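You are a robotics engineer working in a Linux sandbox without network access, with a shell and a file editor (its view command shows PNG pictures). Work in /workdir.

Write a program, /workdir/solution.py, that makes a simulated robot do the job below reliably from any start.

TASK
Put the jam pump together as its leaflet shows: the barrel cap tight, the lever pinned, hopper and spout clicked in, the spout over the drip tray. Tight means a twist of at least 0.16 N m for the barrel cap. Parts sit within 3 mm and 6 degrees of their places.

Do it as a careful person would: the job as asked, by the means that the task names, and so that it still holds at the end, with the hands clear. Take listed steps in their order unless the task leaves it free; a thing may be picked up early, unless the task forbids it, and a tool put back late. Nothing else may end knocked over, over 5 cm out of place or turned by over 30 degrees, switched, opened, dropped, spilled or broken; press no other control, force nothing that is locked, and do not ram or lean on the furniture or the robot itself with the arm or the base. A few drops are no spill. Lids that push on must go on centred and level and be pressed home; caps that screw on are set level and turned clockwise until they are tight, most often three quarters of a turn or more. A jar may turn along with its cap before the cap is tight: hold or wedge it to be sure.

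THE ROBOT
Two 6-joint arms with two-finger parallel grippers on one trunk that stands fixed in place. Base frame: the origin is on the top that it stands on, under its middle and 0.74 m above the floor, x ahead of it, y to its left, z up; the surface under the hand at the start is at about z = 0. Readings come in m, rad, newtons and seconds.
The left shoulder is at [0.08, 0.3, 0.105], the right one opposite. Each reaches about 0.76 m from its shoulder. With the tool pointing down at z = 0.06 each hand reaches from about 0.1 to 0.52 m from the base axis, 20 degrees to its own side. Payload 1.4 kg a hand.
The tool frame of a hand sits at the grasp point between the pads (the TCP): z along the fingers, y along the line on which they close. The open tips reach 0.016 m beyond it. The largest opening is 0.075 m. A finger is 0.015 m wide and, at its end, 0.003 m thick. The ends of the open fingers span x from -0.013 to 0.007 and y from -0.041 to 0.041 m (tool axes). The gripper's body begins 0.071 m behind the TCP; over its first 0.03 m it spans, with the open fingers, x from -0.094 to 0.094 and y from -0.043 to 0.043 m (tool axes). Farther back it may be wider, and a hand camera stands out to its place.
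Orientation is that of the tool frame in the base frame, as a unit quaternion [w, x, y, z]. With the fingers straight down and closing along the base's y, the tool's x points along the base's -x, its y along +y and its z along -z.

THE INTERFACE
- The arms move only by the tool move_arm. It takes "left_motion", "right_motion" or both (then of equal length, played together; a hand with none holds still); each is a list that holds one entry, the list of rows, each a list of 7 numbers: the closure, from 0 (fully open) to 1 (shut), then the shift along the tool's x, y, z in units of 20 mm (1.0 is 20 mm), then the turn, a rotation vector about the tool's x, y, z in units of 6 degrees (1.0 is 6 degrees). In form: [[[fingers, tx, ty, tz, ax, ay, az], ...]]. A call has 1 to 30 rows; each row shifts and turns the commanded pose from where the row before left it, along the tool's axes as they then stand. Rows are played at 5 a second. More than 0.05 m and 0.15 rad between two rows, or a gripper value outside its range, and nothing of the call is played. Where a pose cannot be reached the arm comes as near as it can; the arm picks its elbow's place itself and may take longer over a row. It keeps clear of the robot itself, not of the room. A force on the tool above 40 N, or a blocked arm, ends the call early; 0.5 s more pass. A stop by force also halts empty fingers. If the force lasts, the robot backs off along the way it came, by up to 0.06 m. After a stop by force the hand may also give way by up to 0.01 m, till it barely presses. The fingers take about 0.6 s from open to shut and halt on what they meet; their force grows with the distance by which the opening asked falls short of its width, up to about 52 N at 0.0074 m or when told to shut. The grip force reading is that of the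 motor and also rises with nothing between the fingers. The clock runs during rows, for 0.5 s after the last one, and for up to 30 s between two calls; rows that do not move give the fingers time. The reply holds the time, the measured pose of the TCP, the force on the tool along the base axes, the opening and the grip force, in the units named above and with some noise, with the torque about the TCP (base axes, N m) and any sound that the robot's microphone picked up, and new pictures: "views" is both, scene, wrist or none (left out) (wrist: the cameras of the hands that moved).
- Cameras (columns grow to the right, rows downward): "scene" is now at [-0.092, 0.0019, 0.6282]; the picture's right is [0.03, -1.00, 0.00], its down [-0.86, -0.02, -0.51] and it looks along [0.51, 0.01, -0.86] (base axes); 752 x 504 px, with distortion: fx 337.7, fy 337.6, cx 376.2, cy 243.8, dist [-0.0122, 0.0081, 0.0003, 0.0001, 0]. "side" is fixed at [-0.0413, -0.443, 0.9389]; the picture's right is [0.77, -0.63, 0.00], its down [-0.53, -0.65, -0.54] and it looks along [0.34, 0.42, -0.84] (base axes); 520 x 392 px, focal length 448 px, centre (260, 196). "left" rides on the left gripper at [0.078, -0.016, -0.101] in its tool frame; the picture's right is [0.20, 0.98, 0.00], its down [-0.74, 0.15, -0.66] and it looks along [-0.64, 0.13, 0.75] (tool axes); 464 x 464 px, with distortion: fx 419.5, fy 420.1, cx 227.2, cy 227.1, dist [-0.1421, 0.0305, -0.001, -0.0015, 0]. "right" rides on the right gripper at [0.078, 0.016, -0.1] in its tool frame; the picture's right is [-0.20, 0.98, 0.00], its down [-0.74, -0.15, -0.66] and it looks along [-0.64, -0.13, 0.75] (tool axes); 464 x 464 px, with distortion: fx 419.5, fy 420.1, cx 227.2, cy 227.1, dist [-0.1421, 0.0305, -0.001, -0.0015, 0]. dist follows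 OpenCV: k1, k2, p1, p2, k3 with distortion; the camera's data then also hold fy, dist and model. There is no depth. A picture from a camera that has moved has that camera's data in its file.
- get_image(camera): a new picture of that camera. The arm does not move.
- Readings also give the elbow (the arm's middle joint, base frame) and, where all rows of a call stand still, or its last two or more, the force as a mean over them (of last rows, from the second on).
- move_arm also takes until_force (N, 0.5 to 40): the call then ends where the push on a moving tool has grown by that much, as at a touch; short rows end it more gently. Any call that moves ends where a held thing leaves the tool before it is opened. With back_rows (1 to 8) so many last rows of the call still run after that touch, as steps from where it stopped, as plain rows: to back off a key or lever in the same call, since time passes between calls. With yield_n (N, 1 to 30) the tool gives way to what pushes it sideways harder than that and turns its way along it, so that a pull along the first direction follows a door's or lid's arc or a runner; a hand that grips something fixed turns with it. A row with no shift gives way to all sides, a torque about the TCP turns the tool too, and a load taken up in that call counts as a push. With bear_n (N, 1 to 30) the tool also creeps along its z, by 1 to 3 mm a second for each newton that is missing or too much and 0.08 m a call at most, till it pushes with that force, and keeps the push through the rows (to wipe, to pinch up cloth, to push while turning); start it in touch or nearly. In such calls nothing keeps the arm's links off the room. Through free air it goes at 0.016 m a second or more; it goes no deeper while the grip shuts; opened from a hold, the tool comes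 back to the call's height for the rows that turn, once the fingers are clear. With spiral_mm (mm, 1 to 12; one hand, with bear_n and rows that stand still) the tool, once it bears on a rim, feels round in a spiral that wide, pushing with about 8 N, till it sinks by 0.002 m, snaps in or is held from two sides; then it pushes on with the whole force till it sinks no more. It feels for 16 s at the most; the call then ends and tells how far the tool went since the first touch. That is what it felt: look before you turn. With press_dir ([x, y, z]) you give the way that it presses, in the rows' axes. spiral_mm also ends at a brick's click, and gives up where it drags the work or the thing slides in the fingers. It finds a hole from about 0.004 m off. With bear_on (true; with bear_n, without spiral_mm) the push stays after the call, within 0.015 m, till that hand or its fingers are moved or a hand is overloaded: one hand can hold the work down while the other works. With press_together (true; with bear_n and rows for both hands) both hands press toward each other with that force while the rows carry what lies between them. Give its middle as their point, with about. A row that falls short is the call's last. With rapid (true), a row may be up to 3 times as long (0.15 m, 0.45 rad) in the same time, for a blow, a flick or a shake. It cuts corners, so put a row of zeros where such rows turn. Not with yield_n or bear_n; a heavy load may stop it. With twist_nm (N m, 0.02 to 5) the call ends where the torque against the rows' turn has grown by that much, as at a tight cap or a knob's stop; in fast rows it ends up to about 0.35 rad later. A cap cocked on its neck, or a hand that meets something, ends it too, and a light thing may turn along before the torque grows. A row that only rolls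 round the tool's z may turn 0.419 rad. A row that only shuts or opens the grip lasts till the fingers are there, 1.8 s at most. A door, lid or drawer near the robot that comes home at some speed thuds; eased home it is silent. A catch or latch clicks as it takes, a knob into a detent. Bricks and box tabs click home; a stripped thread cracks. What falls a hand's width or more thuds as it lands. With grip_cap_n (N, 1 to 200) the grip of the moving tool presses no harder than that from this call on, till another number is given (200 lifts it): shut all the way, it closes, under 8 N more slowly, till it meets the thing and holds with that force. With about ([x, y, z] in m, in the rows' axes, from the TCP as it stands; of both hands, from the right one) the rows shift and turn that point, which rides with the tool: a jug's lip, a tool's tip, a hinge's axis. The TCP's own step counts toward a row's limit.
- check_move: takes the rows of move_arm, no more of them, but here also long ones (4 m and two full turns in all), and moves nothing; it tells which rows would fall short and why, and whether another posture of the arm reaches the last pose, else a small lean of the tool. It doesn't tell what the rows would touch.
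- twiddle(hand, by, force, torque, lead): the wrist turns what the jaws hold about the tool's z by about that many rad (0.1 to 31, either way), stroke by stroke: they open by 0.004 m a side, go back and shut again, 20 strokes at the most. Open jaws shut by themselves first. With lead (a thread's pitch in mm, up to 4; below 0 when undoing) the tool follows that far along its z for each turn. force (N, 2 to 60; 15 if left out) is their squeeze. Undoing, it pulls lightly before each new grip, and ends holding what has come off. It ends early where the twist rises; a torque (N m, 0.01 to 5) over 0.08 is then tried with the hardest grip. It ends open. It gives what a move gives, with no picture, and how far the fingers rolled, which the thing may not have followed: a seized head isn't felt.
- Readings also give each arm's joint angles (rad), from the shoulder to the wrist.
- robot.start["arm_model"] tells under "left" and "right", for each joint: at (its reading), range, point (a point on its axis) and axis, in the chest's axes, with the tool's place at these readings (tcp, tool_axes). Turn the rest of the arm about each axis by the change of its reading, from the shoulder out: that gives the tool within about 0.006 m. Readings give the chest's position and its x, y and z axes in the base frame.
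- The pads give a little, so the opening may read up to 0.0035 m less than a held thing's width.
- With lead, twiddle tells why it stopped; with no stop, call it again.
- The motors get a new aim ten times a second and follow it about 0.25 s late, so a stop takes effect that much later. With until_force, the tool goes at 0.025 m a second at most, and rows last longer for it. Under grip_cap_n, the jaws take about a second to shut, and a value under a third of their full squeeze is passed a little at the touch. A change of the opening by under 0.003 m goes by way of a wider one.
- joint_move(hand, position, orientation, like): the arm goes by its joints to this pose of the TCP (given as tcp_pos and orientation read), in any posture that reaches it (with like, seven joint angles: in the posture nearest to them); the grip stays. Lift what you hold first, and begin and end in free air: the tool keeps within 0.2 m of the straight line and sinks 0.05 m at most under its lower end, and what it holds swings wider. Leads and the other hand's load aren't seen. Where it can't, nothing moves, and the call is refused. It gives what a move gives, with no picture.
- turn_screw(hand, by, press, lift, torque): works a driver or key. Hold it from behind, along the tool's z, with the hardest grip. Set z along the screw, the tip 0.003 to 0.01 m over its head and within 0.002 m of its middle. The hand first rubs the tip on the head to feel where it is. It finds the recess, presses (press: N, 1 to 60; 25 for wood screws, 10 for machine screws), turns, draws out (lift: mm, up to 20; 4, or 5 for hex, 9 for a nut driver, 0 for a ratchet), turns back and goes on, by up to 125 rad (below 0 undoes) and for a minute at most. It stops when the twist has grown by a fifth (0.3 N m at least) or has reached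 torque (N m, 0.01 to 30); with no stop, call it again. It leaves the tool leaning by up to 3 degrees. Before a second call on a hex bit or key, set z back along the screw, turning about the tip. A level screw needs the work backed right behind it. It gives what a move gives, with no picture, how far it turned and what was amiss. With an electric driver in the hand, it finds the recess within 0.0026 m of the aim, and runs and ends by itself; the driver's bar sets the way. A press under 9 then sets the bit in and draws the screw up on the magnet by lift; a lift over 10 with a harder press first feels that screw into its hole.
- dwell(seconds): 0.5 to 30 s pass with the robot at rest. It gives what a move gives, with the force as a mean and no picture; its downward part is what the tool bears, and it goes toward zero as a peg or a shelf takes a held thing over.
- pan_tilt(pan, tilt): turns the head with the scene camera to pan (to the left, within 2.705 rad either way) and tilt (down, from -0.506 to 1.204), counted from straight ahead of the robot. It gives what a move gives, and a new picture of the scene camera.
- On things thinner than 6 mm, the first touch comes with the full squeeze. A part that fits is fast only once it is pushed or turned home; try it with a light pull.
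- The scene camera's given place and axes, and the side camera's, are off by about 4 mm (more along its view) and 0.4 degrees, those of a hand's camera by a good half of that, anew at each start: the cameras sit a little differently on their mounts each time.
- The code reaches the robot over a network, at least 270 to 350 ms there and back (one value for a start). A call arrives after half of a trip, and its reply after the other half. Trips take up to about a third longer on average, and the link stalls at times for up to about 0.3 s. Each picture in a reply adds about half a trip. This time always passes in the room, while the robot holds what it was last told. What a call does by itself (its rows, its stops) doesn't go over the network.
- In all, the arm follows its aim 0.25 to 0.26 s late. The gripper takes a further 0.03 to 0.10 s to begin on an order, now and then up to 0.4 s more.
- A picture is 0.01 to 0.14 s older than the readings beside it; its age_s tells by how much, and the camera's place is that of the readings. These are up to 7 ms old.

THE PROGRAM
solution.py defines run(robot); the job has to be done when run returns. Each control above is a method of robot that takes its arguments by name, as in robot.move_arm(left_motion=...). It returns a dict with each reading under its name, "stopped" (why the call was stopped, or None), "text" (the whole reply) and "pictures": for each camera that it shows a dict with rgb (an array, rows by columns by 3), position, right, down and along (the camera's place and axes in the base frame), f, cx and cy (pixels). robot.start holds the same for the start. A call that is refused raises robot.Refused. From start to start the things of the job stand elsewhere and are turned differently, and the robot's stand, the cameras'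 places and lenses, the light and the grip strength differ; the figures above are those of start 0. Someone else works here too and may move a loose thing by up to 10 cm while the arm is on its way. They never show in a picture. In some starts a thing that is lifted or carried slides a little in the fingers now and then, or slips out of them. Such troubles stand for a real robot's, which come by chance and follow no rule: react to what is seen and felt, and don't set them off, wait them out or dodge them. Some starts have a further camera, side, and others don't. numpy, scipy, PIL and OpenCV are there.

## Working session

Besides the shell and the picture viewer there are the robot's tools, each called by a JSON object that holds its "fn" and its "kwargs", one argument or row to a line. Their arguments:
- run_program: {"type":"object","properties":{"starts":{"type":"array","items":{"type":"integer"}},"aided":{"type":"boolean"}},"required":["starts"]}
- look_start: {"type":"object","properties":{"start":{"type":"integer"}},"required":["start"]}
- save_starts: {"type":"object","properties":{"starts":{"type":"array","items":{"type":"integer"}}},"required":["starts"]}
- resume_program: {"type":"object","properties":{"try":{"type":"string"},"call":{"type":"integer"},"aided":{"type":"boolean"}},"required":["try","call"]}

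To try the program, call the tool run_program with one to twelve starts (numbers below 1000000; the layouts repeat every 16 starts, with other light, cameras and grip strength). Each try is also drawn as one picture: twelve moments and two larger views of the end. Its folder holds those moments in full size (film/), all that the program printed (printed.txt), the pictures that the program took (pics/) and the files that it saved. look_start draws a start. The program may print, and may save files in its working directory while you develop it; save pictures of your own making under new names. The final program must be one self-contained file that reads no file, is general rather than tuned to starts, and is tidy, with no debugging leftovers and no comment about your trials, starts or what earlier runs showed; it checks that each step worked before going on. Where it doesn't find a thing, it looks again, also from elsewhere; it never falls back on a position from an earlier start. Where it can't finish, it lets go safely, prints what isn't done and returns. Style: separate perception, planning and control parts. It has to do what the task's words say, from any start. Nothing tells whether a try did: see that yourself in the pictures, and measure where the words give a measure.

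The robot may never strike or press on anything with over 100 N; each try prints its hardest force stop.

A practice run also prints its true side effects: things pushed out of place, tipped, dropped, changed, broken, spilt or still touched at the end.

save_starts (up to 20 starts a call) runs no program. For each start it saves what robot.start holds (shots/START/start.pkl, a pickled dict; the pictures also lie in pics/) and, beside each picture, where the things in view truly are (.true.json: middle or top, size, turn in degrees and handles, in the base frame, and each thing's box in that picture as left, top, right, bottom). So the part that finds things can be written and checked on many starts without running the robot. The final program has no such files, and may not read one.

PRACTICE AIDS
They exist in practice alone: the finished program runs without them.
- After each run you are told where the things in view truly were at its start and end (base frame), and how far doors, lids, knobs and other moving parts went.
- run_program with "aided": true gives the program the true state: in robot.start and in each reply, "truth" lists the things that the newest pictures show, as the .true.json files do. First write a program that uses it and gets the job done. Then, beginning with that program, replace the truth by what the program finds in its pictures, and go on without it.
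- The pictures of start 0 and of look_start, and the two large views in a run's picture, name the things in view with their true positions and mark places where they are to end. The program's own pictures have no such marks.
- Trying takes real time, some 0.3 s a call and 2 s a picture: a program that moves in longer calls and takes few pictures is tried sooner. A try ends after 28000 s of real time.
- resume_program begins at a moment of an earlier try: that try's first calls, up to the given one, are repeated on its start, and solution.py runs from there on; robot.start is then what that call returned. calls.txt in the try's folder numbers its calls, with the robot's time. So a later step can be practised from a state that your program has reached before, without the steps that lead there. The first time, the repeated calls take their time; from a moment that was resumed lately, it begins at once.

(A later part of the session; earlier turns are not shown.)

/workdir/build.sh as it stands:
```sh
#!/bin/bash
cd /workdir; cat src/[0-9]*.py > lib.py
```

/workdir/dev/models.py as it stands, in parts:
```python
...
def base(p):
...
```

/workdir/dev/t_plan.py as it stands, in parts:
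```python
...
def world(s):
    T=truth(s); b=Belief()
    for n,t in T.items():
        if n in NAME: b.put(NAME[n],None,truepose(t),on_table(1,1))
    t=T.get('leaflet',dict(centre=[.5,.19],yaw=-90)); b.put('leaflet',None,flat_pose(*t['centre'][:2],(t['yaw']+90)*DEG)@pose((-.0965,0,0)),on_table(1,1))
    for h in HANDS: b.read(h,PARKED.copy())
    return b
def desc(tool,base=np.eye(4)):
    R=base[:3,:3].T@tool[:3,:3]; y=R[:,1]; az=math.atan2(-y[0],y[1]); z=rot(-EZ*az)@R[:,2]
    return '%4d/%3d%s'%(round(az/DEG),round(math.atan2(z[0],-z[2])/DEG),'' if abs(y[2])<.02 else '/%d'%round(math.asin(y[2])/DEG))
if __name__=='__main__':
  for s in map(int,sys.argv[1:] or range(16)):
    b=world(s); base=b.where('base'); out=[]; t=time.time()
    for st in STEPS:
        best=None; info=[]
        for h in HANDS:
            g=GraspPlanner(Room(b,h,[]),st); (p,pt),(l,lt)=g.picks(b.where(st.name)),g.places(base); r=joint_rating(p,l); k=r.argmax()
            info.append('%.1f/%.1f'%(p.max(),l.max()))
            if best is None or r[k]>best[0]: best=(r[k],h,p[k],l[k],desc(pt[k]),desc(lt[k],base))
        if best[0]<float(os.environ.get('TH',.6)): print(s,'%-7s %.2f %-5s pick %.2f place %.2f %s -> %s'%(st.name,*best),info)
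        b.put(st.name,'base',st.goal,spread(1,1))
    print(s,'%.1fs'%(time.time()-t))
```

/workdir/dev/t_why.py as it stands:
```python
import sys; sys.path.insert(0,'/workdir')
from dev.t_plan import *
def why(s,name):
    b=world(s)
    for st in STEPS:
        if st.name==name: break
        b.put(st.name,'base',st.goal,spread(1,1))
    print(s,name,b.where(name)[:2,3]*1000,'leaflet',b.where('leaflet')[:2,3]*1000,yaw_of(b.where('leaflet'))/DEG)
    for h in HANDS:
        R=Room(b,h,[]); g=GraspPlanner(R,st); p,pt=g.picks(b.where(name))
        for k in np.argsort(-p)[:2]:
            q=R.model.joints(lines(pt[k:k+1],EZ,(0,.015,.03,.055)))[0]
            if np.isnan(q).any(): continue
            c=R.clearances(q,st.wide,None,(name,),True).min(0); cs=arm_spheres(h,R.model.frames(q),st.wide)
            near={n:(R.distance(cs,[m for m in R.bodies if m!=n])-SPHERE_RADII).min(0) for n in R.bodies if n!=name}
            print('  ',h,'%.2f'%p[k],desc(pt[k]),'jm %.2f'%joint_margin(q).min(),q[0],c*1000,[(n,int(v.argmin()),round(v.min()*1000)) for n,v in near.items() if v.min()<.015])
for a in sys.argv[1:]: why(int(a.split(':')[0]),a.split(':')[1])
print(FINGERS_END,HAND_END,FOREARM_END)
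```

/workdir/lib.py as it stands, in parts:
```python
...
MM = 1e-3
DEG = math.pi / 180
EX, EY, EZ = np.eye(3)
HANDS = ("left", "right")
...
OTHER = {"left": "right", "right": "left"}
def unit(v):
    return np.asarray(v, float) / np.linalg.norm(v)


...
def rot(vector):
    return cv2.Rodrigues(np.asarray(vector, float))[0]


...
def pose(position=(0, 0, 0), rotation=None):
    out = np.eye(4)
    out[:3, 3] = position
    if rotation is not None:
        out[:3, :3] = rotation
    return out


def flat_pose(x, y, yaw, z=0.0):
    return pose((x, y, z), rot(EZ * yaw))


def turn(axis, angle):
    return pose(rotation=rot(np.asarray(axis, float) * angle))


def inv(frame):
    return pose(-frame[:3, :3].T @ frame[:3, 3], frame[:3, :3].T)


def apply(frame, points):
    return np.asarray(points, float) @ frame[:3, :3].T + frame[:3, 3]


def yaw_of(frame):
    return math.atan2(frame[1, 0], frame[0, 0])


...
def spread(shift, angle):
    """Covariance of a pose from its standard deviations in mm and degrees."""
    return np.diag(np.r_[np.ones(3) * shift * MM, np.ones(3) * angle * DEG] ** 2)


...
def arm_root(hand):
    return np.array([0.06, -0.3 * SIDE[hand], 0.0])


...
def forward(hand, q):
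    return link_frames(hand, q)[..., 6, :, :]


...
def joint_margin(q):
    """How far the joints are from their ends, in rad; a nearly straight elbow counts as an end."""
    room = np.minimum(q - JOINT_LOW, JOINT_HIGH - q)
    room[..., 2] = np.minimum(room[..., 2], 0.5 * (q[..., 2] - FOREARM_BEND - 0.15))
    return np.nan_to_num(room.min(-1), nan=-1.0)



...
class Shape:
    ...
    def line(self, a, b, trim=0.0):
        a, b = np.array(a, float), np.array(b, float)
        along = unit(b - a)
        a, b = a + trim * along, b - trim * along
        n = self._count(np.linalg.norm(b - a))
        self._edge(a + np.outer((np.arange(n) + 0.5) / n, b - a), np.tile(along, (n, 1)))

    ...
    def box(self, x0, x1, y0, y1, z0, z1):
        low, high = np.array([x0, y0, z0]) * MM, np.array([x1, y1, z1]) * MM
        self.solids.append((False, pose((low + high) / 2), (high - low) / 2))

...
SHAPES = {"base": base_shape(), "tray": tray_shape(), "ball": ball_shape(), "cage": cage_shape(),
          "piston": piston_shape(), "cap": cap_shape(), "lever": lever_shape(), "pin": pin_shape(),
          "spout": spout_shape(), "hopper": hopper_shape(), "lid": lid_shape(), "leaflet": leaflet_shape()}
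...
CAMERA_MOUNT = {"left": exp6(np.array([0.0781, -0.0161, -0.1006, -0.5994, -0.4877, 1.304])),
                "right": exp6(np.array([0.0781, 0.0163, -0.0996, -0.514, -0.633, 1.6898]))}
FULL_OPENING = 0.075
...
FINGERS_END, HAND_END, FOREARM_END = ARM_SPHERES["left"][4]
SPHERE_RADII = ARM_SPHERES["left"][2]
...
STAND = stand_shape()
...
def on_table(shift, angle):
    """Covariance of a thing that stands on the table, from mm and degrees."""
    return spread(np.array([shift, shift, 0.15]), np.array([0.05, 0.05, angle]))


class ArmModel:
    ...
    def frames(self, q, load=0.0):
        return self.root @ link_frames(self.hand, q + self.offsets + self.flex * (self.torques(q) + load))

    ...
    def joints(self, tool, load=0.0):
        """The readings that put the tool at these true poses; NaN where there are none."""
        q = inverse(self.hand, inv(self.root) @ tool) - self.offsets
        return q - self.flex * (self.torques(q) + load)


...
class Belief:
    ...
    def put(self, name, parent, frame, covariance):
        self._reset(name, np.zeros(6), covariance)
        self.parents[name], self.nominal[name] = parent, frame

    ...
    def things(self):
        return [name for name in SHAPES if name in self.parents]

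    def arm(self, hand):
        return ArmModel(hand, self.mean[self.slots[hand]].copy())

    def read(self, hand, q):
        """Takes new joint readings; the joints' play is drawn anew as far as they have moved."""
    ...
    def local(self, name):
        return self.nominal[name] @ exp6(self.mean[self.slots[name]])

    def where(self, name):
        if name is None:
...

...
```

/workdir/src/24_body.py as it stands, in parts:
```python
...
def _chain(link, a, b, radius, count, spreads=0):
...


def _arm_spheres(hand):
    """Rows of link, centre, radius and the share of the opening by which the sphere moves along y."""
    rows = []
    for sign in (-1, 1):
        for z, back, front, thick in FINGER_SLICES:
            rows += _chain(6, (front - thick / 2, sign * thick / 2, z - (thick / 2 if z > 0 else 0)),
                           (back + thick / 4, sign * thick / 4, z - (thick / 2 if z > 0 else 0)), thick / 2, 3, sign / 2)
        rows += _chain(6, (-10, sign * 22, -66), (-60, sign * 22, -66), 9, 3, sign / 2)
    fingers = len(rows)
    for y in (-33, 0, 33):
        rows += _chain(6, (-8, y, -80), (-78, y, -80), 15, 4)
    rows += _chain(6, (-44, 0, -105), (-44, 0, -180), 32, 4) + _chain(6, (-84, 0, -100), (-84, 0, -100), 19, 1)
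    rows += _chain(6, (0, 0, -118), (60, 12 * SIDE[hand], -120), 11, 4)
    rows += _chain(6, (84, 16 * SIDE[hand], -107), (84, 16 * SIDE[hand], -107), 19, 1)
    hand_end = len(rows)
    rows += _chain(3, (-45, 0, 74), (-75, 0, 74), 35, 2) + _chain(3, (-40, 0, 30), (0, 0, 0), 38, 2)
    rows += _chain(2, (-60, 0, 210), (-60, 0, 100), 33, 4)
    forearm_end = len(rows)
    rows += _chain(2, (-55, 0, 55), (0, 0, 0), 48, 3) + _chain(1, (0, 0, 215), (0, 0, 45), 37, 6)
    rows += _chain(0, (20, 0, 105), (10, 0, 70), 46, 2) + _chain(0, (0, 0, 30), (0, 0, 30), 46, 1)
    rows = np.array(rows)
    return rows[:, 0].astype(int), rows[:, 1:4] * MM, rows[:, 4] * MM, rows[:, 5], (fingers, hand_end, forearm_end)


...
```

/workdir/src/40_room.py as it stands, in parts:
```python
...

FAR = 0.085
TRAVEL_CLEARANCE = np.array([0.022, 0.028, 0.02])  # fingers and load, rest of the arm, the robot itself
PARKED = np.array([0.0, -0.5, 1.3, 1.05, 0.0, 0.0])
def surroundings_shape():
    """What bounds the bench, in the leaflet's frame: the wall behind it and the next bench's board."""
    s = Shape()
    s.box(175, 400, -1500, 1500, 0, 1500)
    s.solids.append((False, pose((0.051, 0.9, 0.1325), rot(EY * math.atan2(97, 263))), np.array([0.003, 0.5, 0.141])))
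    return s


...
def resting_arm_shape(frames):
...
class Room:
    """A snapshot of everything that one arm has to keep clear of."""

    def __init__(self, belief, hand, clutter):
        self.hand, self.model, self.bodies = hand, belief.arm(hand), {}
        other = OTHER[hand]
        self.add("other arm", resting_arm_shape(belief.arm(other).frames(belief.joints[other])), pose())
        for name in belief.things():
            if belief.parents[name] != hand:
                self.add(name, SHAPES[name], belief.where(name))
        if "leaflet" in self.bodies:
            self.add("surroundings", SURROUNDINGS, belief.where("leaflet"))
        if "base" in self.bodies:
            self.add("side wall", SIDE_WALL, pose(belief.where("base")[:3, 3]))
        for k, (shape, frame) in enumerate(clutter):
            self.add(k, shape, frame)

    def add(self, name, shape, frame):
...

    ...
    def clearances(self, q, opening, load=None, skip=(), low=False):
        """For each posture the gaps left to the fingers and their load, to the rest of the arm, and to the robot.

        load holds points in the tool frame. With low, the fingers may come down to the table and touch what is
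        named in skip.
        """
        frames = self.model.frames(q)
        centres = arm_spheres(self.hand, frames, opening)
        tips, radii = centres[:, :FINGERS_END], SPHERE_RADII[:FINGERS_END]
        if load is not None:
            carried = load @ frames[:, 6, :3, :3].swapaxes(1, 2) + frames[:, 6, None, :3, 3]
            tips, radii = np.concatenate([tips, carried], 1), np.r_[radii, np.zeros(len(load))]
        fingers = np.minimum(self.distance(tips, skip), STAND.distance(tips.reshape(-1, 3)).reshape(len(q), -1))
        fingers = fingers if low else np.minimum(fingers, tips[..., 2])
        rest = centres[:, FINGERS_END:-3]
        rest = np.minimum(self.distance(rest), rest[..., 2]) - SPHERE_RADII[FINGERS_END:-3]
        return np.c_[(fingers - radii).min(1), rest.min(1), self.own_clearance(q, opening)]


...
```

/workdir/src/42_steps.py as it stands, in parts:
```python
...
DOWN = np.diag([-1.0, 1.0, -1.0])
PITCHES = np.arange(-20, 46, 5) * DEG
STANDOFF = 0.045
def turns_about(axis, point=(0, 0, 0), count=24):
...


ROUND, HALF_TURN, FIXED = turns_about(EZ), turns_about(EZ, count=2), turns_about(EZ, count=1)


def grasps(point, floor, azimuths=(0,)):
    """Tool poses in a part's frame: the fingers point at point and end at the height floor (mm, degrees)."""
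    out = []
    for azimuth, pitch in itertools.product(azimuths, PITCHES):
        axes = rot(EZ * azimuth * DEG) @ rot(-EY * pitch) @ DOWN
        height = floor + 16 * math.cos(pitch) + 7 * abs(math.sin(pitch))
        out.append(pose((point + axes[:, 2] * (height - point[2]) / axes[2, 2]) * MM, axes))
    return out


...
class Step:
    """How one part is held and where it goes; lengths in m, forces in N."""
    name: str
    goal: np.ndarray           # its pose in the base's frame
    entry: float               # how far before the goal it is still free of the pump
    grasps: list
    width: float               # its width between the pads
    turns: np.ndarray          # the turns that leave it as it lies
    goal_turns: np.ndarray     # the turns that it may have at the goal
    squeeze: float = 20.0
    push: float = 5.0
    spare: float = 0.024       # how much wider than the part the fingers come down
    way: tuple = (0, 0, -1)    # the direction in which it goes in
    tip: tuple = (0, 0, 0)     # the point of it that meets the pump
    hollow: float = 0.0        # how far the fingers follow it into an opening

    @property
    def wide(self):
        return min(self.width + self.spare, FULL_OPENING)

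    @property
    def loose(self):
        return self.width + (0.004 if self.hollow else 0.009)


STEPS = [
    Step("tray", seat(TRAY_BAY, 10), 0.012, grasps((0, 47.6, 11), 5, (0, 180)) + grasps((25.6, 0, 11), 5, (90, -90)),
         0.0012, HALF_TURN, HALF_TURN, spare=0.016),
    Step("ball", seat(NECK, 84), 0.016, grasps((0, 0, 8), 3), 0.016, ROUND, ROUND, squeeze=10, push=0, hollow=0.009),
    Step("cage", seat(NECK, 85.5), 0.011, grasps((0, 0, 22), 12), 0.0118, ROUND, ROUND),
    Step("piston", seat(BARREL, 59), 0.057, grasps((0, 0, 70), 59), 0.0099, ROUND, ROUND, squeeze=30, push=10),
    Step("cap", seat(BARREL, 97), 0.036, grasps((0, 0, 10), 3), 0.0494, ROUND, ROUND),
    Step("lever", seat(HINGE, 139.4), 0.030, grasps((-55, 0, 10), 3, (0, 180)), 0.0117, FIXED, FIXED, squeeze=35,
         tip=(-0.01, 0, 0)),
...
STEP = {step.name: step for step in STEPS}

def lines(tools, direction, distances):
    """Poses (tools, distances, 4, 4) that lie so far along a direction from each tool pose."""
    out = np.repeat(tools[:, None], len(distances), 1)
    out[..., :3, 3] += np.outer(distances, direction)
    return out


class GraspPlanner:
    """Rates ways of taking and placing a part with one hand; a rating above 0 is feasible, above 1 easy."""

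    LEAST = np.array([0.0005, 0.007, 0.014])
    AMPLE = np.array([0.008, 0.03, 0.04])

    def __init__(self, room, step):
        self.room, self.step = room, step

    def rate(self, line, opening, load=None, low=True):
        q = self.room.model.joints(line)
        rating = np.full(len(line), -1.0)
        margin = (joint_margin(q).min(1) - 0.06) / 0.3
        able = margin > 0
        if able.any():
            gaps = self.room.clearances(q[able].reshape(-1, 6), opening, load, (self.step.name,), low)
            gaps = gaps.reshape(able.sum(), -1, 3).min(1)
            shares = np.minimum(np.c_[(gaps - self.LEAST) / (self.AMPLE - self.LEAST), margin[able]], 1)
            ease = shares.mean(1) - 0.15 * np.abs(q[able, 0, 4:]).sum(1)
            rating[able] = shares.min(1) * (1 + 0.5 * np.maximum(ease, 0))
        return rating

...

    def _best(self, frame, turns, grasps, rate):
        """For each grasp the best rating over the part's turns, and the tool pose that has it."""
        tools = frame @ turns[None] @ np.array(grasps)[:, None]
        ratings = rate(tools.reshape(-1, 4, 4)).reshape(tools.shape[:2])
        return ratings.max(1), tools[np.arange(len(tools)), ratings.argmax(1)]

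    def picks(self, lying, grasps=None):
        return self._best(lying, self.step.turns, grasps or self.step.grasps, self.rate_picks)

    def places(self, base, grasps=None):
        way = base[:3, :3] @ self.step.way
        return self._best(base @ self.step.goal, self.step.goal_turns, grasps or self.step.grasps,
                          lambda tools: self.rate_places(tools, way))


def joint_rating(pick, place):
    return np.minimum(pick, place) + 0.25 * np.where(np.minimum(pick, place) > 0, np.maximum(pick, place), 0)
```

View /workdir/tmp/a.png

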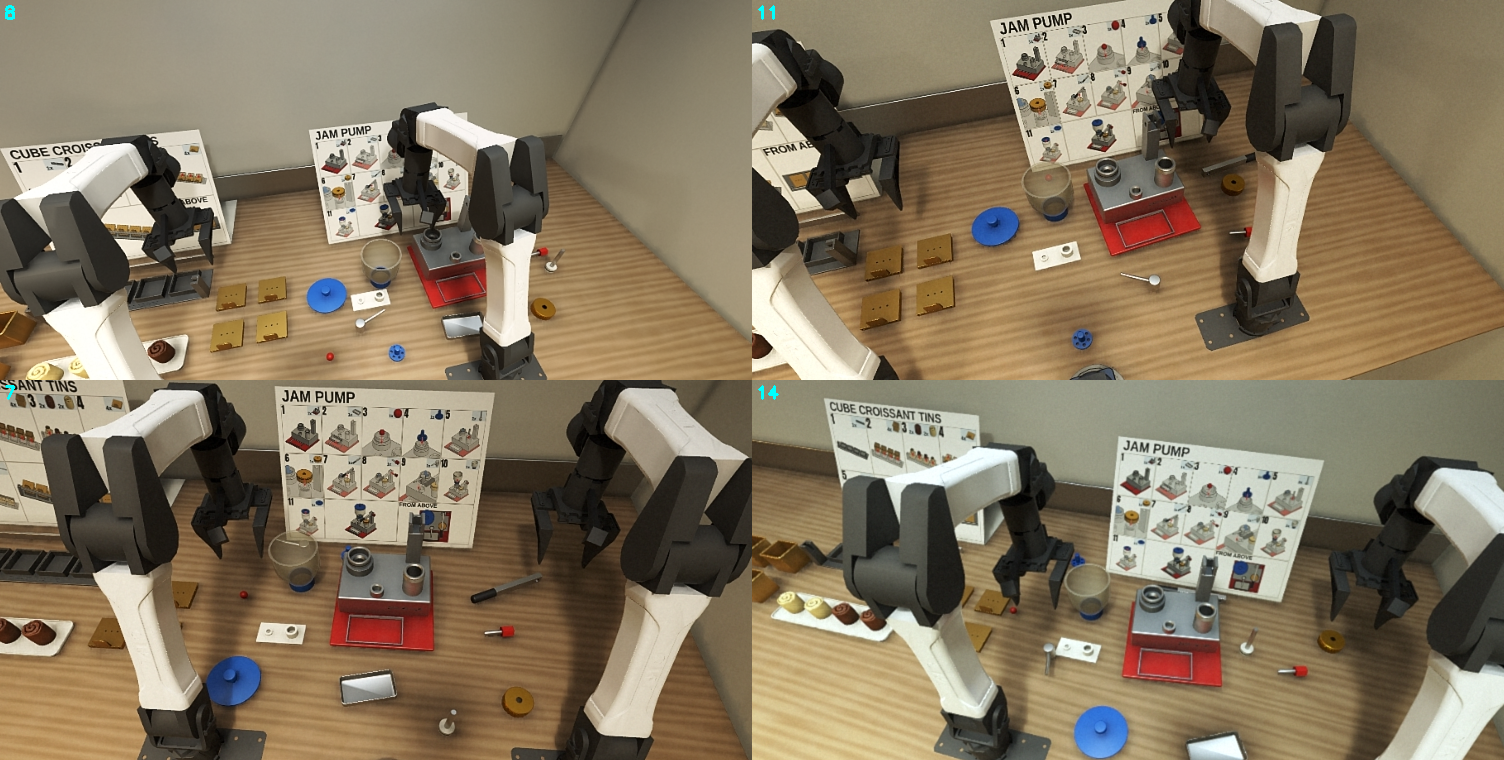

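```bash
cd /workdir && python - <<'E'
s=open('src/24_body.py').read()
s=s.replace('''    rows += _chain(3, (-45, 0, 74), (-75, 0, 74), 35, 2) + _chain(3, (-40, 0, 30), (0, 0, 0), 38, 2)
''','''    for angle in np.arange(6) * math.pi / 3:
        rows += _chain(3, (-78, 18 * math.cos(angle), 74 + 18 * math.sin(angle)), (0, 0, 0), 15, 1)
    rows += _chain(3, (-50, 0, 74), (-40, 0, 30), 36, 2) + _chain(3, (0, 0, 0), (0, 0, 0), 38, 1)
''')
open('src/24_body.py','w').write(s)
s=open('src/40_room.py').read()
s=s.replace("s.box(175, 400,","s.box(186, 400,")
open('src/40_room.py','w').write(s)
s=open('src/42_steps.py').read()
s=s.replace("np.full(len(line), -1.0)","np.full(len(line), -9.0)")
s=s.replace('''def grasps(point, floor, azimuths=(0,)):''','''def grasps(point, floor, azimuths=(0,), leans=(0,)):''')
s=s.replace('''    for azimuth, pitch in itertools.product(azimuths, PITCHES):
        axes = rot(EZ * azimuth * DEG) @ rot(-EY * pitch) @ DOWN
''','''    for azimuth, lean, pitch in itertools.product(azimuths, leans, PITCHES):
        axes = rot(EZ * azimuth * DEG) @ rot(EX * lean * DEG) @ rot(-EY * pitch) @ DOWN
''')
s=s.replace("grasps((-55, 0, 10), 3, (0, 180))","[grasp for x in (-55, -85, -25, -125) for grasp in grasps((x, 0, 10), 3, (0, 180))]")
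open('src/42_steps.py','w').write(s)
E
./build.sh; python dev/t_why.py 2:lever 4:lever 14:lever 7:spout 11:ball 8:lever 15:spout 15:lever
```

```text
2 lever [ 490.99 -146.33] leaflet [532.5  20. ] 0.0
   left -0.61  -86/ 45 jm 0.12 [ 0.66  0.99  0.89  0.66 -0.56 -0.67] [ -1.65  -7.12 153.33] [('base', 63, -7)]
   left -1.40  -86/ 40 jm 0.13 [ 0.63  0.95  0.91  0.76 -0.51 -0.73] [ -9.99 -20.41 148.45] [('base', 42, -20)]
   right 0.40   94/ 20 jm 0.22 [ 0.35  0.75  1.17  1.1  -0.34 -1.27] [ 21.14  14.45 132.42] [('leaflet', 66, 14)]
   right 0.29   94/ 25 jm 0.26 [ 0.32  0.73  1.22  1.06 -0.42 -1.3 ] [ 21.    12.45 134.92] [('leaflet', 66, 12)]
4 lever [488.25  -9.51] leaflet [532.5  20. ] 0.0
   left -1.53  -91/ 45 jm 0.31 [ 0.51  0.81  1.19  0.68 -0.68 -0.92] [-10.99 -16.02 154.52] [('base', 45, -16), ('hopper', 63, 13)]
   left -1.56  -91/ 45 jm 0.17 [ 0.61  0.95  0.95  0.72 -0.63 -0.81] [-11.23 -16.21 151.9 ] [('base', 42, -16)]
   right 0.76  -91/-20 jm 0.31 [ 0.15  0.66  1.44  0.96 -0.35  1.75] [ 21.89  20.72 140.73] []
   right 0.68   89/ 20 jm 0.28 [ 0.33  0.7   1.25  1.05 -0.33 -1.2 ] [ 26.19  19.08 135.66] []
14 lever [489.  -64.5] leaflet [517.5   9. ] 0.0
   left -0.05  -90/ 20 jm 0.18 [ 0.47  0.84  1.01  1.11 -0.31 -1.07] [  8.56   5.99 131.06] [('base', 45, 6), ('leaflet', 65, 6)]
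   left -0.08  -90/ 25 jm 0.25 [ 0.44  0.79  1.11  1.03 -0.39 -1.09] [  8.59   5.42 136.3 ] [('leaflet', 65, 5)]
   right -0.30   90/ 45 jm 0.41 [ 0.37  0.7   1.37  0.71 -0.72 -1.07] [  4.64   0.95 154.02] [('base', 53, 6), ('leaflet', 66, 1)]
   right -0.44  -90/-10 jm 0.07 [ 0.41  0.81  1.13  1.12 -0.16  1.99] [  4.63  -3.06 131.44] [('base', 12, 5), ('leaflet', 66, -3)]
7 spout [490.89 199.69] leaflet [531.5  42. ] 0.0
   left -0.54   83/-20 jm 0.15 [ 0.    0.74  1.25  1.18 -0.35  1.44] [ -3.54   4.15 128.65] [('hopper', 33, -4), ('leaflet', 19, 10)]
   left -0.80  -97/ 40 jm 0.08 [ 0.05  0.72  1.22  1.24 -0.7  -1.66] [ -5.47   4.84 125.94] [('hopper', 16, -5), ('leaflet', 66, 5)]
11 ball [486.  -5.] leaflet [ 515.5 -182. ] 0.0
   left -0.26   76/-20 jm 0.10 [ 0.43  0.97  0.89  1.19 -0.35  1.77] [ -1.47   3.14 126.14] [('leaflet', 18, -1)]
   left -0.39 -104/ 45 jm 0.17 [ 0.44  0.92  0.97  1.05 -0.77 -1.3 ] [ -2.42   1.32 136.48] [('hopper', 20, 4), ('leaflet', 39, -2)]
   right -0.25   91/ 45 jm 0.38 [ 0.43  0.74  1.31  0.69 -0.71 -1.01] [ -1.25   3.15 154.55] [('base', 63, 10), ('hopper', 41, -1), ('leaflet', 18, 3)]
   right -0.46   91/ 40 jm 0.33 [ 0.46  0.77  1.22  0.79 -0.62 -1.02] [ -2.81   5.2  149.69] [('base', 63, 10), ('hopper', 41, -3), ('leaflet', 18, 4)]
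8 lever [ 556.23 -474.04] leaflet [ 483.51 -217.68] 1.0
   right -0.14  -40/ 25 jm 0.07 [-0.33  0.94  0.86  0.91  0.15  0.34] [  9.42   4.24 138.76] [('leaflet', 60, 4)]
   right -0.20  -40/ 30 jm 0.24 [-0.32  0.83  1.08  0.71  0.19  0.33] [  6.52   3.21 150.4 ] [('leaflet', 60, 3)]
15 spout [ 125.89 -228.3 ] leaflet [403.5 190. ] 0.0
   left 0.14 -146/ 45 jm 0.17 [ 1.28  0.88  0.98  0.97 -0.74 -1.15] [ 7.65  9.82 97.63] [('other arm', 23, 8)]
   left -0.32 -146/ 40 jm 0.09 [ 1.31  0.91  0.89  1.05 -0.66 -1.15] [ 3.17 -0.35 98.62] [('other arm', 53, 0)]
   right 0.18    4/-10 jm 0.16 [ 0.5  -0.33  2.5   1.13 -0.07  0.43] [21.33 37.   17.67] []
   right 0.14    4/-15 jm 0.14 [ 0.47 -0.23  2.46  1.15 -0.1   0.39] [21.6  37.   16.83] []
15 lever [ 445.38 -541.25] leaflet [403.5 190. ] 0.0
   right 0.93  -69/ 35 jm 0.26 [-0.63  0.83  1.11  0.65  0.32  0.49] [ 51.64  24.16 153.66] []
   right 0.67  -69/ 25 jm 0.21 [-0.62  0.84  1.05  0.87  0.24  0.54] [ 59.74  22.6  143.3 ] []
42 64 77
```

```bash
cd /workdir && python - <<'E'
s=open('dev/t_plan.py').read()
s=s.replace("dict(centre=[.5,.19],yaw=-90)","dict(centre=b.where('base')[:2,3]+[.25,0.03],yaw=-90)")
open('dev/t_plan.py','w').write(s)
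s=open('src/42_steps.py').read()
s=s.replace('''def grasps(point, floor, azimuths=(0,), leans=(0,)):''','''def grasps(point, floor, azimuths=(0,)):''')
s=s.replace('''    for azimuth, lean, pitch in itertools.product(azimuths, leans, PITCHES):
        axes = rot(EZ * azimuth * DEG) @ rot(EX * lean * DEG) @ rot(-EY * pitch) @ DOWN
''','''    for azimuth, pitch in itertools.product(azimuths, PITCHES):
        axes = rot(EZ * azimuth * DEG) @ rot(-EY * pitch) @ DOWN
''')
s=s[:s.index('def lines(')]
s=s.replace('''    @property
    def wide(self):
        return min(self.width + self.spare, FULL_OPENING)

''','')
open('src/42_steps.py','w').write(s)
E
cat > src/44_planner.py <<'E'
# ======================================================================================
# Planning, part 3: choosing hands, grasps, resting places and views
# ======================================================================================

def lines(tools, direction, distances):
    """Poses (tools, distances, 4, 4) that lie so far along a direction from each tool pose."""
    out = np.repeat(tools[:, None], len(distances), 1)
    out[..., :3, 3] += np.outer(distances, direction)
    return out


def leaned(tools, lean, opening):
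    """The tool poses tipped sideways about the fingertips, and raised so that the lower tip is as high as before."""
    out = tools.copy()
    for tool, result in zip(tools, out):
        tips = pose(apply(tool, 0.011 * EZ))
        result[:] = tips @ turn(unit(np.cross(tool[:3, 1], EZ)), lean) @ inv(tips) @ tool
        result[2, 3] += max(0.0, opening / 2 * abs(math.sin(lean)) - MM)
    return out


def together(first, second):
    """The rating of two moves that both have to work."""
    worse = np.minimum(first, second)
    return worse + 0.15 * np.where(worse > 0, np.maximum(first, second), 0)


@dataclasses.dataclass
class Move:
    """One hand takes a part and carries it to the pump, or to a resting place on the table."""
    name: str
    rating: float = -9.0
    hand: str = None
    tool: np.ndarray = None     # where the hand takes it, in the part's frame
    opening: float = 0.0
    rest: np.ndarray = None


class GraspRater:
    """Rates ways of taking and placing a part with one hand; a rating above 0 is feasible, above 1 easy."""

    LEAST = np.array([0.0005, 0.006, 0.014])
    AMPLE = np.array([0.008, 0.026, 0.035])

    def __init__(self, room, step):
        self.room, self.step = room, step

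    def rate(self, line, opening):
        q = self.room.model.joints(line)
        rating = np.full(len(line), -9.0)
        margin = (joint_margin(q).min(1) - 0.06) / 0.3
        able = margin > 0
        if able.any():
            gaps = self.room.clearances(q[able].reshape(-1, 6), opening, skip=(self.step.name,), low=True)
            gaps = gaps.reshape(able.sum(), -1, 3).min(1)
            shares = np.minimum(np.c_[(gaps - self.LEAST) / (self.AMPLE - self.LEAST), margin[able]], 1)
            ease = shares.mean(1) - 0.15 * np.abs(q[able, 0, 4:]).sum(1) - 0.5 * np.abs(line[able, 0, 2, 2] + 0.92)
            rating[able] = shares.min(1) * (1 + 0.5 * np.maximum(ease, 0))
        return rating

    @staticmethod
    def _best(tools, ratings):
        ratings = ratings.reshape(tools.shape[:2])
        return ratings.max(1), tools[np.arange(len(tools)), ratings.argmax(1)]

    def picks(self, lying, opening, lean=0.0, grasps=None):
        """For each grasp the best rating over the part's turns, and the tool pose that has it."""
        tools = lying @ self.step.turns[None] @ np.array(grasps or self.step.grasps)[:, None]
        if lean:
            tools = leaned(tools.reshape(-1, 4, 4), lean, opening).reshape(tools.shape)
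        return self._best(tools, self.rate(lines(tools.reshape(-1, 4, 4), EZ, (0, 0.015, 0.03, STANDOFF)), opening))

    def places(self, base, grasps=None):
        step = self.step
        tools = base @ step.goal @ step.goal_turns[None] @ np.array(grasps or step.grasps)[:, None]
        back = step.hollow + np.array([0, 0.3, 0.6, 1.0]) * (step.entry + 0.03)
        return self._best(tools, self.rate(lines(tools.reshape(-1, 4, 4), -base[:3, :3] @ step.way, back), step.loose))


class Planner:
    """Decides on the next move toward a step, from what is believed about the room."""

    def __init__(self, belief):
        self.belief, self.clutter = belief, []

    def room(self, hand, without=(), other_parked=False):
        room = Room(self.belief, hand, self.clutter, PARKED if other_parked else None)
        for name in without:
            room.bodies.pop(name, None)
        return room

    def _raters(self, step, without=()):
        return {hand: GraspRater(self.room(hand, without, True), step) for hand in HANDS}

    def _takes(self, step, without=()):
        """Rows of hand, opening, and for each grasp a rating and a tool pose; awkward ones only where needed."""
        lying, raters, out = self.belief.where(step.name), self._raters(step, without), []
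        wide, narrow = min(step.width + step.spare, FULL_OPENING), step.width + 0.014
        for opening, lean, worth in ((wide, 0, 1.0), (narrow, 0, 0.8), (narrow, 9, 0.7), (narrow, -9, 0.7)):
            if not out or max(row[2].max() for row in out) < worth:
                for hand in HANDS:
                    ratings, tools = raters[hand].picks(lying, opening, lean * DEG)
                    out.append((hand, opening, np.minimum(ratings, worth * ratings), inv(lying) @ tools))
        return out

    @staticmethod
    def _choose(name, takes, onward, rest=None):
        """The best of the takes, given for each hand how well each grasp serves afterwards."""
        best = Move(name)
        for hand, opening, ratings, tools in takes:
            ratings = together(ratings, onward[hand])
            if ratings.max() > best.rating:
                best = Move(name, ratings.max(), hand, tools[ratings.argmax()], opening, rest)
        return best

    def resting_places(self, step, hand, away_from=None):
        """Free spots on the table, the roomiest and handiest first."""
        room = self.room(hand, (step.name, "other arm"))
        spots = np.array([(x, y, 0.012) for x in np.arange(0.13, 0.48, 0.02) for y in np.arange(-0.56, 0.57, 0.02)])
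        low, high = SHAPES[step.name].bounds
        free = room.distance(spots) - min(0.04, (high - low)[:2].min() / 2)
        reach = np.array([np.linalg.norm(spots - arm_root(h), axis=1) for h in (hand, OTHER[hand])])
        score = np.minimum(free, 0.06) - 0.3 * np.abs(reach[0] - 0.32) - 0.1 * np.abs(reach[1] - 0.32)
        if away_from is not None:
            score -= np.linalg.norm(spots - away_from, axis=1) < 0.2
        middle = pose(-(low + high) / 2 * (1, 1, 0))
        for _ in range(8):
            x, y, _ = spot = spots[score.argmax()]
            score[np.linalg.norm(spots - spot, axis=1) < 0.06] = -9
            for yaw in np.arange(1 if len(step.turns) > 2 else 12 // len(step.turns)) * math.pi / 6:
                frame = flat_pose(x, y, yaw) @ middle
                if room.distance(apply(frame, SHAPES[step.name].cloud)).min() > 0.022:
                    yield frame

    def _by_way_of_table(self, step, takes, away_from=None):
        """The best move to a resting place from which the part can go to the pump."""
        raters, best = self._raters(step, (step.name,)), Move(step.name)
        places = {hand: raters[hand].places(self.belief.where("base"))[0] for hand in HANDS}
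        wide = min(step.width + step.spare, FULL_OPENING)
        limit = max(row[2].max() for row in takes)
        for rest in self.resting_places(step, max(takes, key=lambda row: row[2].max())[0], away_from):
            there = {hand: raters[hand].picks(rest, wide)[0] for hand in HANDS}
            move = self._choose(step.name, takes, there, rest)
            move.rating = float(together(move.rating, max(together(there[h], places[h]).max() for h in HANDS)))
            best = max(best, move, key=lambda option: option.rating)
            if best.rating > min(limit, 1.0) + 0.25:
                break
        return best

    def next_move(self, step):
        """The part goes straight to the pump if it can, else by way of the table, or what blocks it is moved."""
        takes, raters = self._takes(step), self._raters(step, (step.name,))
        best = self._choose(step.name, takes, {h: raters[h].places(self.belief.where("base"))[0] for h in HANDS})
        if best.rating < 0.45:
            resting = self._by_way_of_table(step, takes)
            best = resting if resting.rating > best.rating + 0.25 or best.rating <= 0 else best
        reach, here = max(row[2].max() for row in takes), self.belief.where(step.name)[:3, 3]
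        if reach < 0.25:
            for other in self.belief.things():
                if other in STEP and other != step.name and self.belief.parents[other] is None \
                        and np.linalg.norm(self.belief.where(other)[:3, 3] - here) < 0.2 \
                        and max(row[2].max() for row in self._takes(step, (other,))) > max(reach, 0) + 0.25:
                    aside = self._by_way_of_table(STEP[other], self._takes(STEP[other]), here)
                    if aside.rating > 0.2:
                        return aside
        return best

    def views(self, hand, target, distances, elevations=(35, 50, 65, 80), clearance=0.04):
        """Free postures in which the hand's camera looks at a point."""
        room, cameras = self.room(hand), []
        heading = math.atan2(*(target - arm_root(hand))[1::-1])
        for distance, elevation, side in itertools.product(distances, elevations, np.arange(-90, 91, 22.5)):
            axes = rot(EZ * (heading + side * DEG)) @ rot(EY * (elevation + 90) * DEG)
            for roll in (-45, 0, 45):
                cameras.append(pose(target - distance * axes[:, 2], axes @ rot(EZ * (90 + roll) * DEG) @ rot(EX * 0.14)))
        q = room.model.joints(np.array(cameras) @ inv(self.belief.local(hand + " camera")))
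        q = q[joint_margin(q) > 0.12]
        return q[(room.clearances(q, FULL_OPENING) > (clearance, clearance, 0.022)).all(1)] if len(q) else q


E
python - <<'E'
s=open('/workdir/src/40_room.py').read()
s=s.replace('''    def __init__(self, belief, hand, clutter):
        self.hand, self.model, self.bodies = hand, belief.arm(hand), {}
        other = OTHER[hand]
        self.add("other arm", resting_arm_shape(belief.arm(other).frames(belief.joints[other])), pose())
''','''    def __init__(self, belief, hand, clutter, other_posture=None):
        self.hand, self.model, self.bodies = hand, belief.arm(hand), {}
        other_posture = belief.joints[OTHER[hand]] if other_posture is None else other_posture
        self.add("other arm", resting_arm_shape(belief.arm(OTHER[hand]).frames(other_posture)), pose())
''')
open('/workdir/src/40_room.py','w').write(s)
s=open('/workdir/dev/t_plan.py').read()
s=s[:s.index("if __name__")]+'''if __name__=='__main__':
  for s in map(int,sys.argv[1:] or range(16)):
    b=world(s); base=b.where('base'); P=Planner(b); t=time.time()
    for st in STEPS:
        for k in range(4):
            m=P.next_move(st)
            if m.rating<float(os.environ.get('TH',.6)) or m.rest is not None: print(s,'%-7s %.2f'%(m.name,m.rating),m.hand,m.hand and desc(b.where(m.name)@m.tool),'open %d'%(m.opening*1000),m.rest is not None and (m.rest[:2,3]*1000,round(yaw_of(m.rest)/DEG)))
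            if m.rest is None: break
            b.put(m.name,None,m.rest,on_table(1,1))
        b.put(st.name,'base',st.goal,spread(1,1))
    print(s,'%.1fs'%(time.time()-t),[len(P.views(h,apply(base,(0,0,.06)),(.22,.3))) for h in HANDS])
'''
open('/workdir/dev/t_plan.py','w').write(s)
E
./build.sh; python dev/t_plan.py; python - <<'E'
import sys; sys.path.insert(0,'/workdir')
from dev.t_plan import *
print((forward('left',np.array([0,.45,1.3,1.39,0,0]))@CAMERA_MOUNT['left'])[:3,:3]); print((rot(EY*140*DEG)@rot(EZ*90*DEG)@rot(EX*.14)))
E
```

```text
0 lever   1.76 right   10/ 15 open 35 (array([109.29,  35.05]), 150)
0 spout   0.74 left -114/-20 open 45 (array([195.78,   0.  ]), 0)
0 1.8s [0, 0]
1 lever   1.28 right  -31/  5 open 35 (array([114.95, -60.71]), -120)
1 1.4s [0, 0]
2 lever   1.10 right  -86/-20/9 open 25 (array([190.71,  24.95]), -30)
2 2.5s [0, 0]
3 spout   0.96 left   55/-10 open 45 (array([207.67, -52.89]), -150)
3 1.7s [0, 0]
4 pin     1.26 left -119/ 35 open 44 (array([167.88,  -3.68]), -30)
4 1.6s [0, 0]
5 lever   1.76 right  -77/ 15 open 35 (array([109.29,  35.05]), 150)
5 spout   1.40 left  -35/ 15 open 45 (array([150.  ,  25.78]), 90)
5 1.4s [0, 0]
6 lever   1.75 right  102/  0 open 35 (array([245.05,  20.71]), 60)
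6 1.0s [0, 0]
7 hopper  1.95 left  -13/ 25 open 18 (array([170.,   0.]), 0)
7 spout   0.59 left  -82/ 20 open 45 False
7 lid     1.45 left   36/ -5 open 45 (array([170.,   0.]), 0)
7 2.0s [0, 0]
8 lever   0.58 right  -40/ 25/9 open 25 (array([ 59.9, 120. ]), 180)
8 lever   0.51 right  180/ 20 open 35 False
8 2.7s [0, 0]
9 cage    0.51 left   57/-20 open 35 False
9 1.2s [0, 0]
10 cage    0.49 left   73/-20 open 35 False
10 lever   1.44 right  104/-10 open 35 (array([205.05,  60.71]), 60)
10 1.1s [0, 0]
11 ball    0.64 left   76/-20/-9 open 30 (array([190.,   0.]), 0)
11 lever   1.42 right   96/  0 open 35 (array([205.05,  60.71]), 60)
11 spout   1.47 left -102/ 20 open 45 (array([195.78,   0.  ]), 0)
11 1.8s [0, 0]
12 spout   1.41 left   32/  0 open 45 (array([195.78,   0.  ]), 0)
12 1.1s [0, 0]
13 tray    1.41 left -106/  0 open 17 (array([130., -20.]), 0)
13 lever   0.96 left  -99/ 30 open 35 (array([290.71,  15.05]), 30)
13 3.7s [0, 0]
14 lever   0.15 left  -90/ 45/9 open 25 False
14 1.1s [0, 0]
15 lever   1.11 right  -69/ 35 open 35 (array([109.29,  35.05]), 150)
15 spout   0.85 right    4/-15 open 45 (array([195.78,   0.  ]), 0)
15 4.6s [0, 0]
[[-0.2   0.74  0.64]
 [ 0.98  0.15  0.13]
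 [-0.    0.66 -0.75]]
[[-0.    0.85  0.53]
 [ 1.    0.   -0.  ]
 [-0.    0.53 -0.85]]
```

```bash
cd /workdir && python - <<'E'
s=open('src/40_room.py').read()
s=s.replace("FAR = 0.085","FAR = 0.095")
s=s.replace('''        fingers = np.minimum(self.distance(tips, skip), STAND.distance(tips.reshape(-1, 3)).reshape(len(q), -1))
        fingers = fingers if low else np.minimum(fingers, tips[..., 2])
        rest = centres[:, FINGERS_END:-3]
        rest = np.minimum(self.distance(rest), rest[..., 2]) - SPHERE_RADII[FINGERS_END:-3]
''','''        fingers = self.distance(tips, skip) if low else np.minimum(self.distance(tips, skip), tips[..., 2])
        rest = centres[:, FINGERS_END:-3]
        rest = np.minimum(self.distance(rest, ("stand",)), rest[..., 2]) - SPHERE_RADII[FINGERS_END:-3]
''')
s=s.replace('''        for name in belief.things():
            if belief.parents[name] != hand:''','''        self.add("stand", STAND, pose())
        for name in belief.things():
            if belief.parents[name] != hand:''')
open('src/40_room.py','w').write(s)

s=open('src/42_steps.py').read()
s=s.replace('''def grasps(point, floor, azimuths=(0,)):
    """Tool poses in a part's frame: the fingers point at point and end at the height floor (mm, degrees)."""
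    out = []
    for azimuth, pitch in itertools.product(azimuths, PITCHES):
        axes = rot(EZ * azimuth * DEG) @ rot(-EY * pitch) @ DOWN
        height = floor + 16 * math.cos(pitch) + 7 * abs(math.sin(pitch))
        out.append(pose((point + axes[:, 2] * (height - point[2]) / axes[2, 2]) * MM, axes))
    return out
''','''def grasps(point, floor, azimuths=(0,), pitches=PITCHES, worth=1.0):
    """Tool poses in a part's frame, with their worth: the fingers point at point and end at the height floor."""
    out = []
    for azimuth, pitch in itertools.product(azimuths, pitches):
        axes = rot(EZ * azimuth * DEG) @ rot(-EY * pitch) @ DOWN
        height = floor + 16 * math.cos(pitch) + 7 * abs(math.sin(pitch))
        out.append((pose((point + axes[:, 2] * (height - point[2]) / axes[2, 2]) * MM, axes), worth))
    return out
''')
s=s.replace('''turns_about(EZ, count=1)
''','''turns_about(EZ, count=1)
ANY_WAY = np.array([spin @ pose(8 * MM * EZ) @ turn(EY, 20 * DEG - pitch) @ pose(-8 * MM * EZ)
                    for spin in ROUND for pitch in PITCHES])
''')
s=s.replace('''grasps((0, 0, 8), 3), 0.016, ROUND, ROUND, squeeze=10, push=0, hollow=0.009)''','''grasps((0, 0, 8), 2.2, pitches=[20 * DEG]), 0.016, ANY_WAY, ANY_WAY,
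         squeeze=10, push=0, hollow=0.009)''')
s=s.replace('''[grasp for x in (-55, -85, -25, -125) for grasp in grasps((x, 0, 10), 3, (0, 180))], 0.0117, FIXED, FIXED, squeeze=35,
         tip''','''LEVER_GRASPS, 0.0117, FIXED, FIXED, squeeze=35, tip''')
s=s.replace('''STEPS = [''','''LEVER_GRASPS = [grasp for x, worth in ((-55, 1.0), (-85, 0.7), (-30, 0.7), (-118, 0.45))
                for grasp in grasps((x, 0, 10), 3, (0, 180), worth=worth)]
STEPS = [''')
open('src/42_steps.py','w').write(s)

s=open('src/44_planner.py').read()
a=s.index('@dataclasses.dataclass\nclass Move'); b=s.index('class GraspRater')
s=s[:a]+'''@dataclasses.dataclass
class Move:
    """One hand takes a part and carries it to the pump, or to a resting place on the table."""
    name: str
    rating: float = -9.0
    hand: str = None
    turn: np.ndarray = None     # the turn of the part's frame in which the grasp is given
    grasp: np.ndarray = None
    opening: float = 0.0
    lean: float = 0.0
    rest: np.ndarray = None

    def tool(self, lying):
        return leaned((lying @ self.turn @ self.grasp)[None], self.lean, self.opening)[0]


'''+s[b:]
a=s.index('    @staticmethod\n    def _best'); b=s.index('class Planner')
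s=s[:a]+'''    def _best(self, frame, turns, grasps, rate):
        """For each grasp its best rating over the part's turns, and that turn."""
        tools, worths = zip(*(grasps or self.step.grasps))
        ratings = rate((frame @ turns[None] @ np.array(tools)[:, None]).reshape(-1, 4, 4)).reshape(len(tools), -1)
        return np.minimum(ratings.max(1), ratings.max(1) * worths), turns[ratings.argmax(1)]

    def picks(self, lying, opening, lean=0.0, grasps=None):
        return self._best(lying, self.step.turns, grasps, lambda tools: self.rate(
            lines(leaned(tools, lean, opening), EZ, (0, 0.015, 0.03, STANDOFF)), opening))

    def places(self, base, grasps=None):
        step = self.step
        back = step.hollow + np.array([0, 0.3, 0.6, 1.0]) * (step.entry + 0.03)
        return self._best(base @ step.goal, step.goal_turns, grasps, lambda tools: self.rate(
            lines(tools, -base[:3, :3] @ step.way, back), step.loose))


'''+s[b:]
s=s.replace('''    out = tools.copy()
    for tool, result in zip(tools, out):''','''    out = tools.copy()
    for tool, result in zip(tools, out) if lean else ():''')
s=s.replace('''"""Rows of hand, opening, and for each grasp a rating and a tool pose; awkward ones only where needed."""''','''"""Rows of each grasp's rating and turn, with hand, opening and lean; awkward ones only where needed."""''')
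s=s.replace('''            if not out or max(row[2].max() for row in out) < worth:
                for hand in HANDS:
                    ratings, tools = raters[hand].picks(lying, opening, lean * DEG)
                    out.append((hand, opening, np.minimum(ratings, worth * ratings), inv(lying) @ tools))
        return out
''','''            if not out or max(row[0].max() for row in out) < worth:
                for hand in HANDS:
                    ratings, turns = raters[hand].picks(lying, opening, lean * DEG)
                    out.append((np.minimum(ratings, worth * ratings), turns, hand, opening, lean * DEG))
        return sorted(out, key=lambda row: -row[0].max())
''')
s=s.replace('''    def _choose(name, takes, onward, rest=None):''','''    def _choose(step, takes, onward, rest=None):''')
s=s.replace('''        best = Move(name)
        for hand, opening, ratings, tools in takes:
            ratings = together(ratings, onward[hand])
            if ratings.max() > best.rating:
                best = Move(name, ratings.max(), hand, tools[ratings.argmax()], opening, rest)
''','''        best = Move(step.name)
        for ratings, turns, hand, opening, lean in takes:
            ratings = together(ratings, onward[hand])
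            k = ratings.argmax()
            if ratings[k] > best.rating:
                best = Move(step.name, ratings[k], hand, turns[k], step.grasps[k][0], opening, lean, rest)
''')
s=s.replace("self._choose(step.name,","self._choose(step,")
s=s.replace("limit = max(row[2].max() for row in takes)\n        for rest in self.resting_places(step, max(takes, key=lambda row: row[2].max())[0], away_from):","for rest in self.resting_places(step, takes[0][2], away_from):")
s=s.replace("min(limit, 1.0) + 0.25","min(takes[0][0].max(), 1.0) + 0.25")
s=s.replace("reach, here = max(row[2].max() for row in takes),","reach, here = takes[0][0].max(),")
s=s.replace("max(row[2].max() for row in self._takes(step, (other,))) >","self._takes(step, (other,))[0][0].max() >")
s=s.replace("rot(EX * 0.14)","rot(-EX * 0.14)")
open('src/44_planner.py','w').write(s)
s=open('dev/t_plan.py').read()
s=s.replace("desc(b.where(m.name)@m.tool)","(desc(m.tool(b.where(m.name))),(m.grasp[:3,3]*1000).round())")
open('dev/t_plan.py','w').write(s)
E
./build.sh; python dev/t_plan.py
```

```text
0 lever   1.76 right ('  10/  5', array([-54.,  -0.,  20.])) open 35 (array([109.29,  35.05]), 150)
0 spout   0.74 left ('-114/-20', array([-2., -1., 36.])) open 45 (array([195.78,   0.  ]), 0)
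0 2.1s [15, 16]
1 lever   1.72 right (' -31/  0', array([-55.,   0.,  19.])) open 35 (array([ 89.29, -24.95]), 150)
1 2.5s [12, 15]
2 lever   1.12 right ('  94/ 40/-9', array([-47.,  -0.,  20.])) open 25 (array([150. , -70.1]), -90)
2 3.2s [17, 15]
3 spout   0.96 left ('  55/-10', array([ 1.,  0., 36.])) open 45 (array([207.67, -52.89]), -150)
3 2.3s [14, 11]
4 pin     1.26 left ('-119/ 35', array([-0., -6., 20.])) open 44 (array([167.88,  -3.68]), -30)
4 1.7s [17, 15]
5 lever   1.74 right (' -77/  5', array([-54.,  -0.,  20.])) open 35 (array([109.29,  35.05]), 150)
5 spout   1.40 left (' -35/ 15', array([ 2., -0., 36.])) open 45 (array([150.  ,  25.78]), 90)
5 1.3s [12, 16]
6 lever   1.51 right (' 102/ -5', array([-54.,   0.,  20.])) open 35 (array([245.05,  20.71]), 60)
6 1.1s [10, 16]
7 hopper  1.94 left (' -13/ 25', array([ -3.,  45., 103.])) open 18 (array([150.,   0.]), 0)
7 spout   0.59 left (' -82/ 20', array([-2., -1., 36.])) open 45 False
7 lid     1.46 left ('  36/ -5', array([ 0.,  0., 34.])) open 45 (array([150.,   0.]), 0)
7 2.0s [17, 15]
8 lever   0.34 right (' -40/ 25/9', array([-25.,  -0.,  20.])) open 25 (array([119.9,  80. ]), 180)
8 lever   1.87 left ('   0/  0', array([-55.,   0.,  19.])) open 35 (array([185.05,  60.71]), 60)
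8 2.7s [0, 9]
9 cage    0.51 left ('  57/-20', array([ 3.,  0., 29.])) open 35 False
9 1.1s [17, 13]
10 cage    0.49 left ('  73/-20', array([ 3.,  0., 29.])) open 35 False
10 lever   1.31 right (' -76/ 15', array([-52.,  -0.,  20.])) open 35 (array([ 250.71, -155.05]), -30)
10 2.6s [16, 17]
11 ball    0.63 left ('  76/-20/-9', array([-4.,  0., 20.])) open 30 (array([190.,   0.]), 0)
11 lever   1.79 right (' -84/  0', array([-55.,   0.,  19.])) open 35 (array([109.29,  35.05]), 150)
11 spout   1.47 left ('-102/ 20', array([-2., -1., 36.])) open 45 (array([195.78,   0.  ]), 0)
11 2.1s [8, 12]
12 spout   1.41 left ('  32/  0', array([ 0.,  0., 35.])) open 45 (array([195.78,   0.  ]), 0)
12 1.2s [18, 14]
13 tray    1.41 left ('-106/  0', array([ 0., 48., 21.])) open 17 (array([130., -20.]), 0)
13 lever   0.75 left (' -99/ 35', array([-48.,  -0.,  20.])) open 35 (array([229.29, -75.05]), -150)
13 3.6s [3, 9]
14 lever   0.06 left (' -90/ 45/9', array([-127.,    0.,   19.])) open 25 False
14 1.9s [13, 16]
15 lever   0.98 right (' -69/ 20', array([-51.,  -0.,  20.])) open 35 (array([230.71, -35.05]), -30)
15 spout   0.85 right ('   4/-15', array([-2.,  0., 36.])) open 45 (array([195.78,   0.  ]), 0)
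15 1.4s [0, 13]
```

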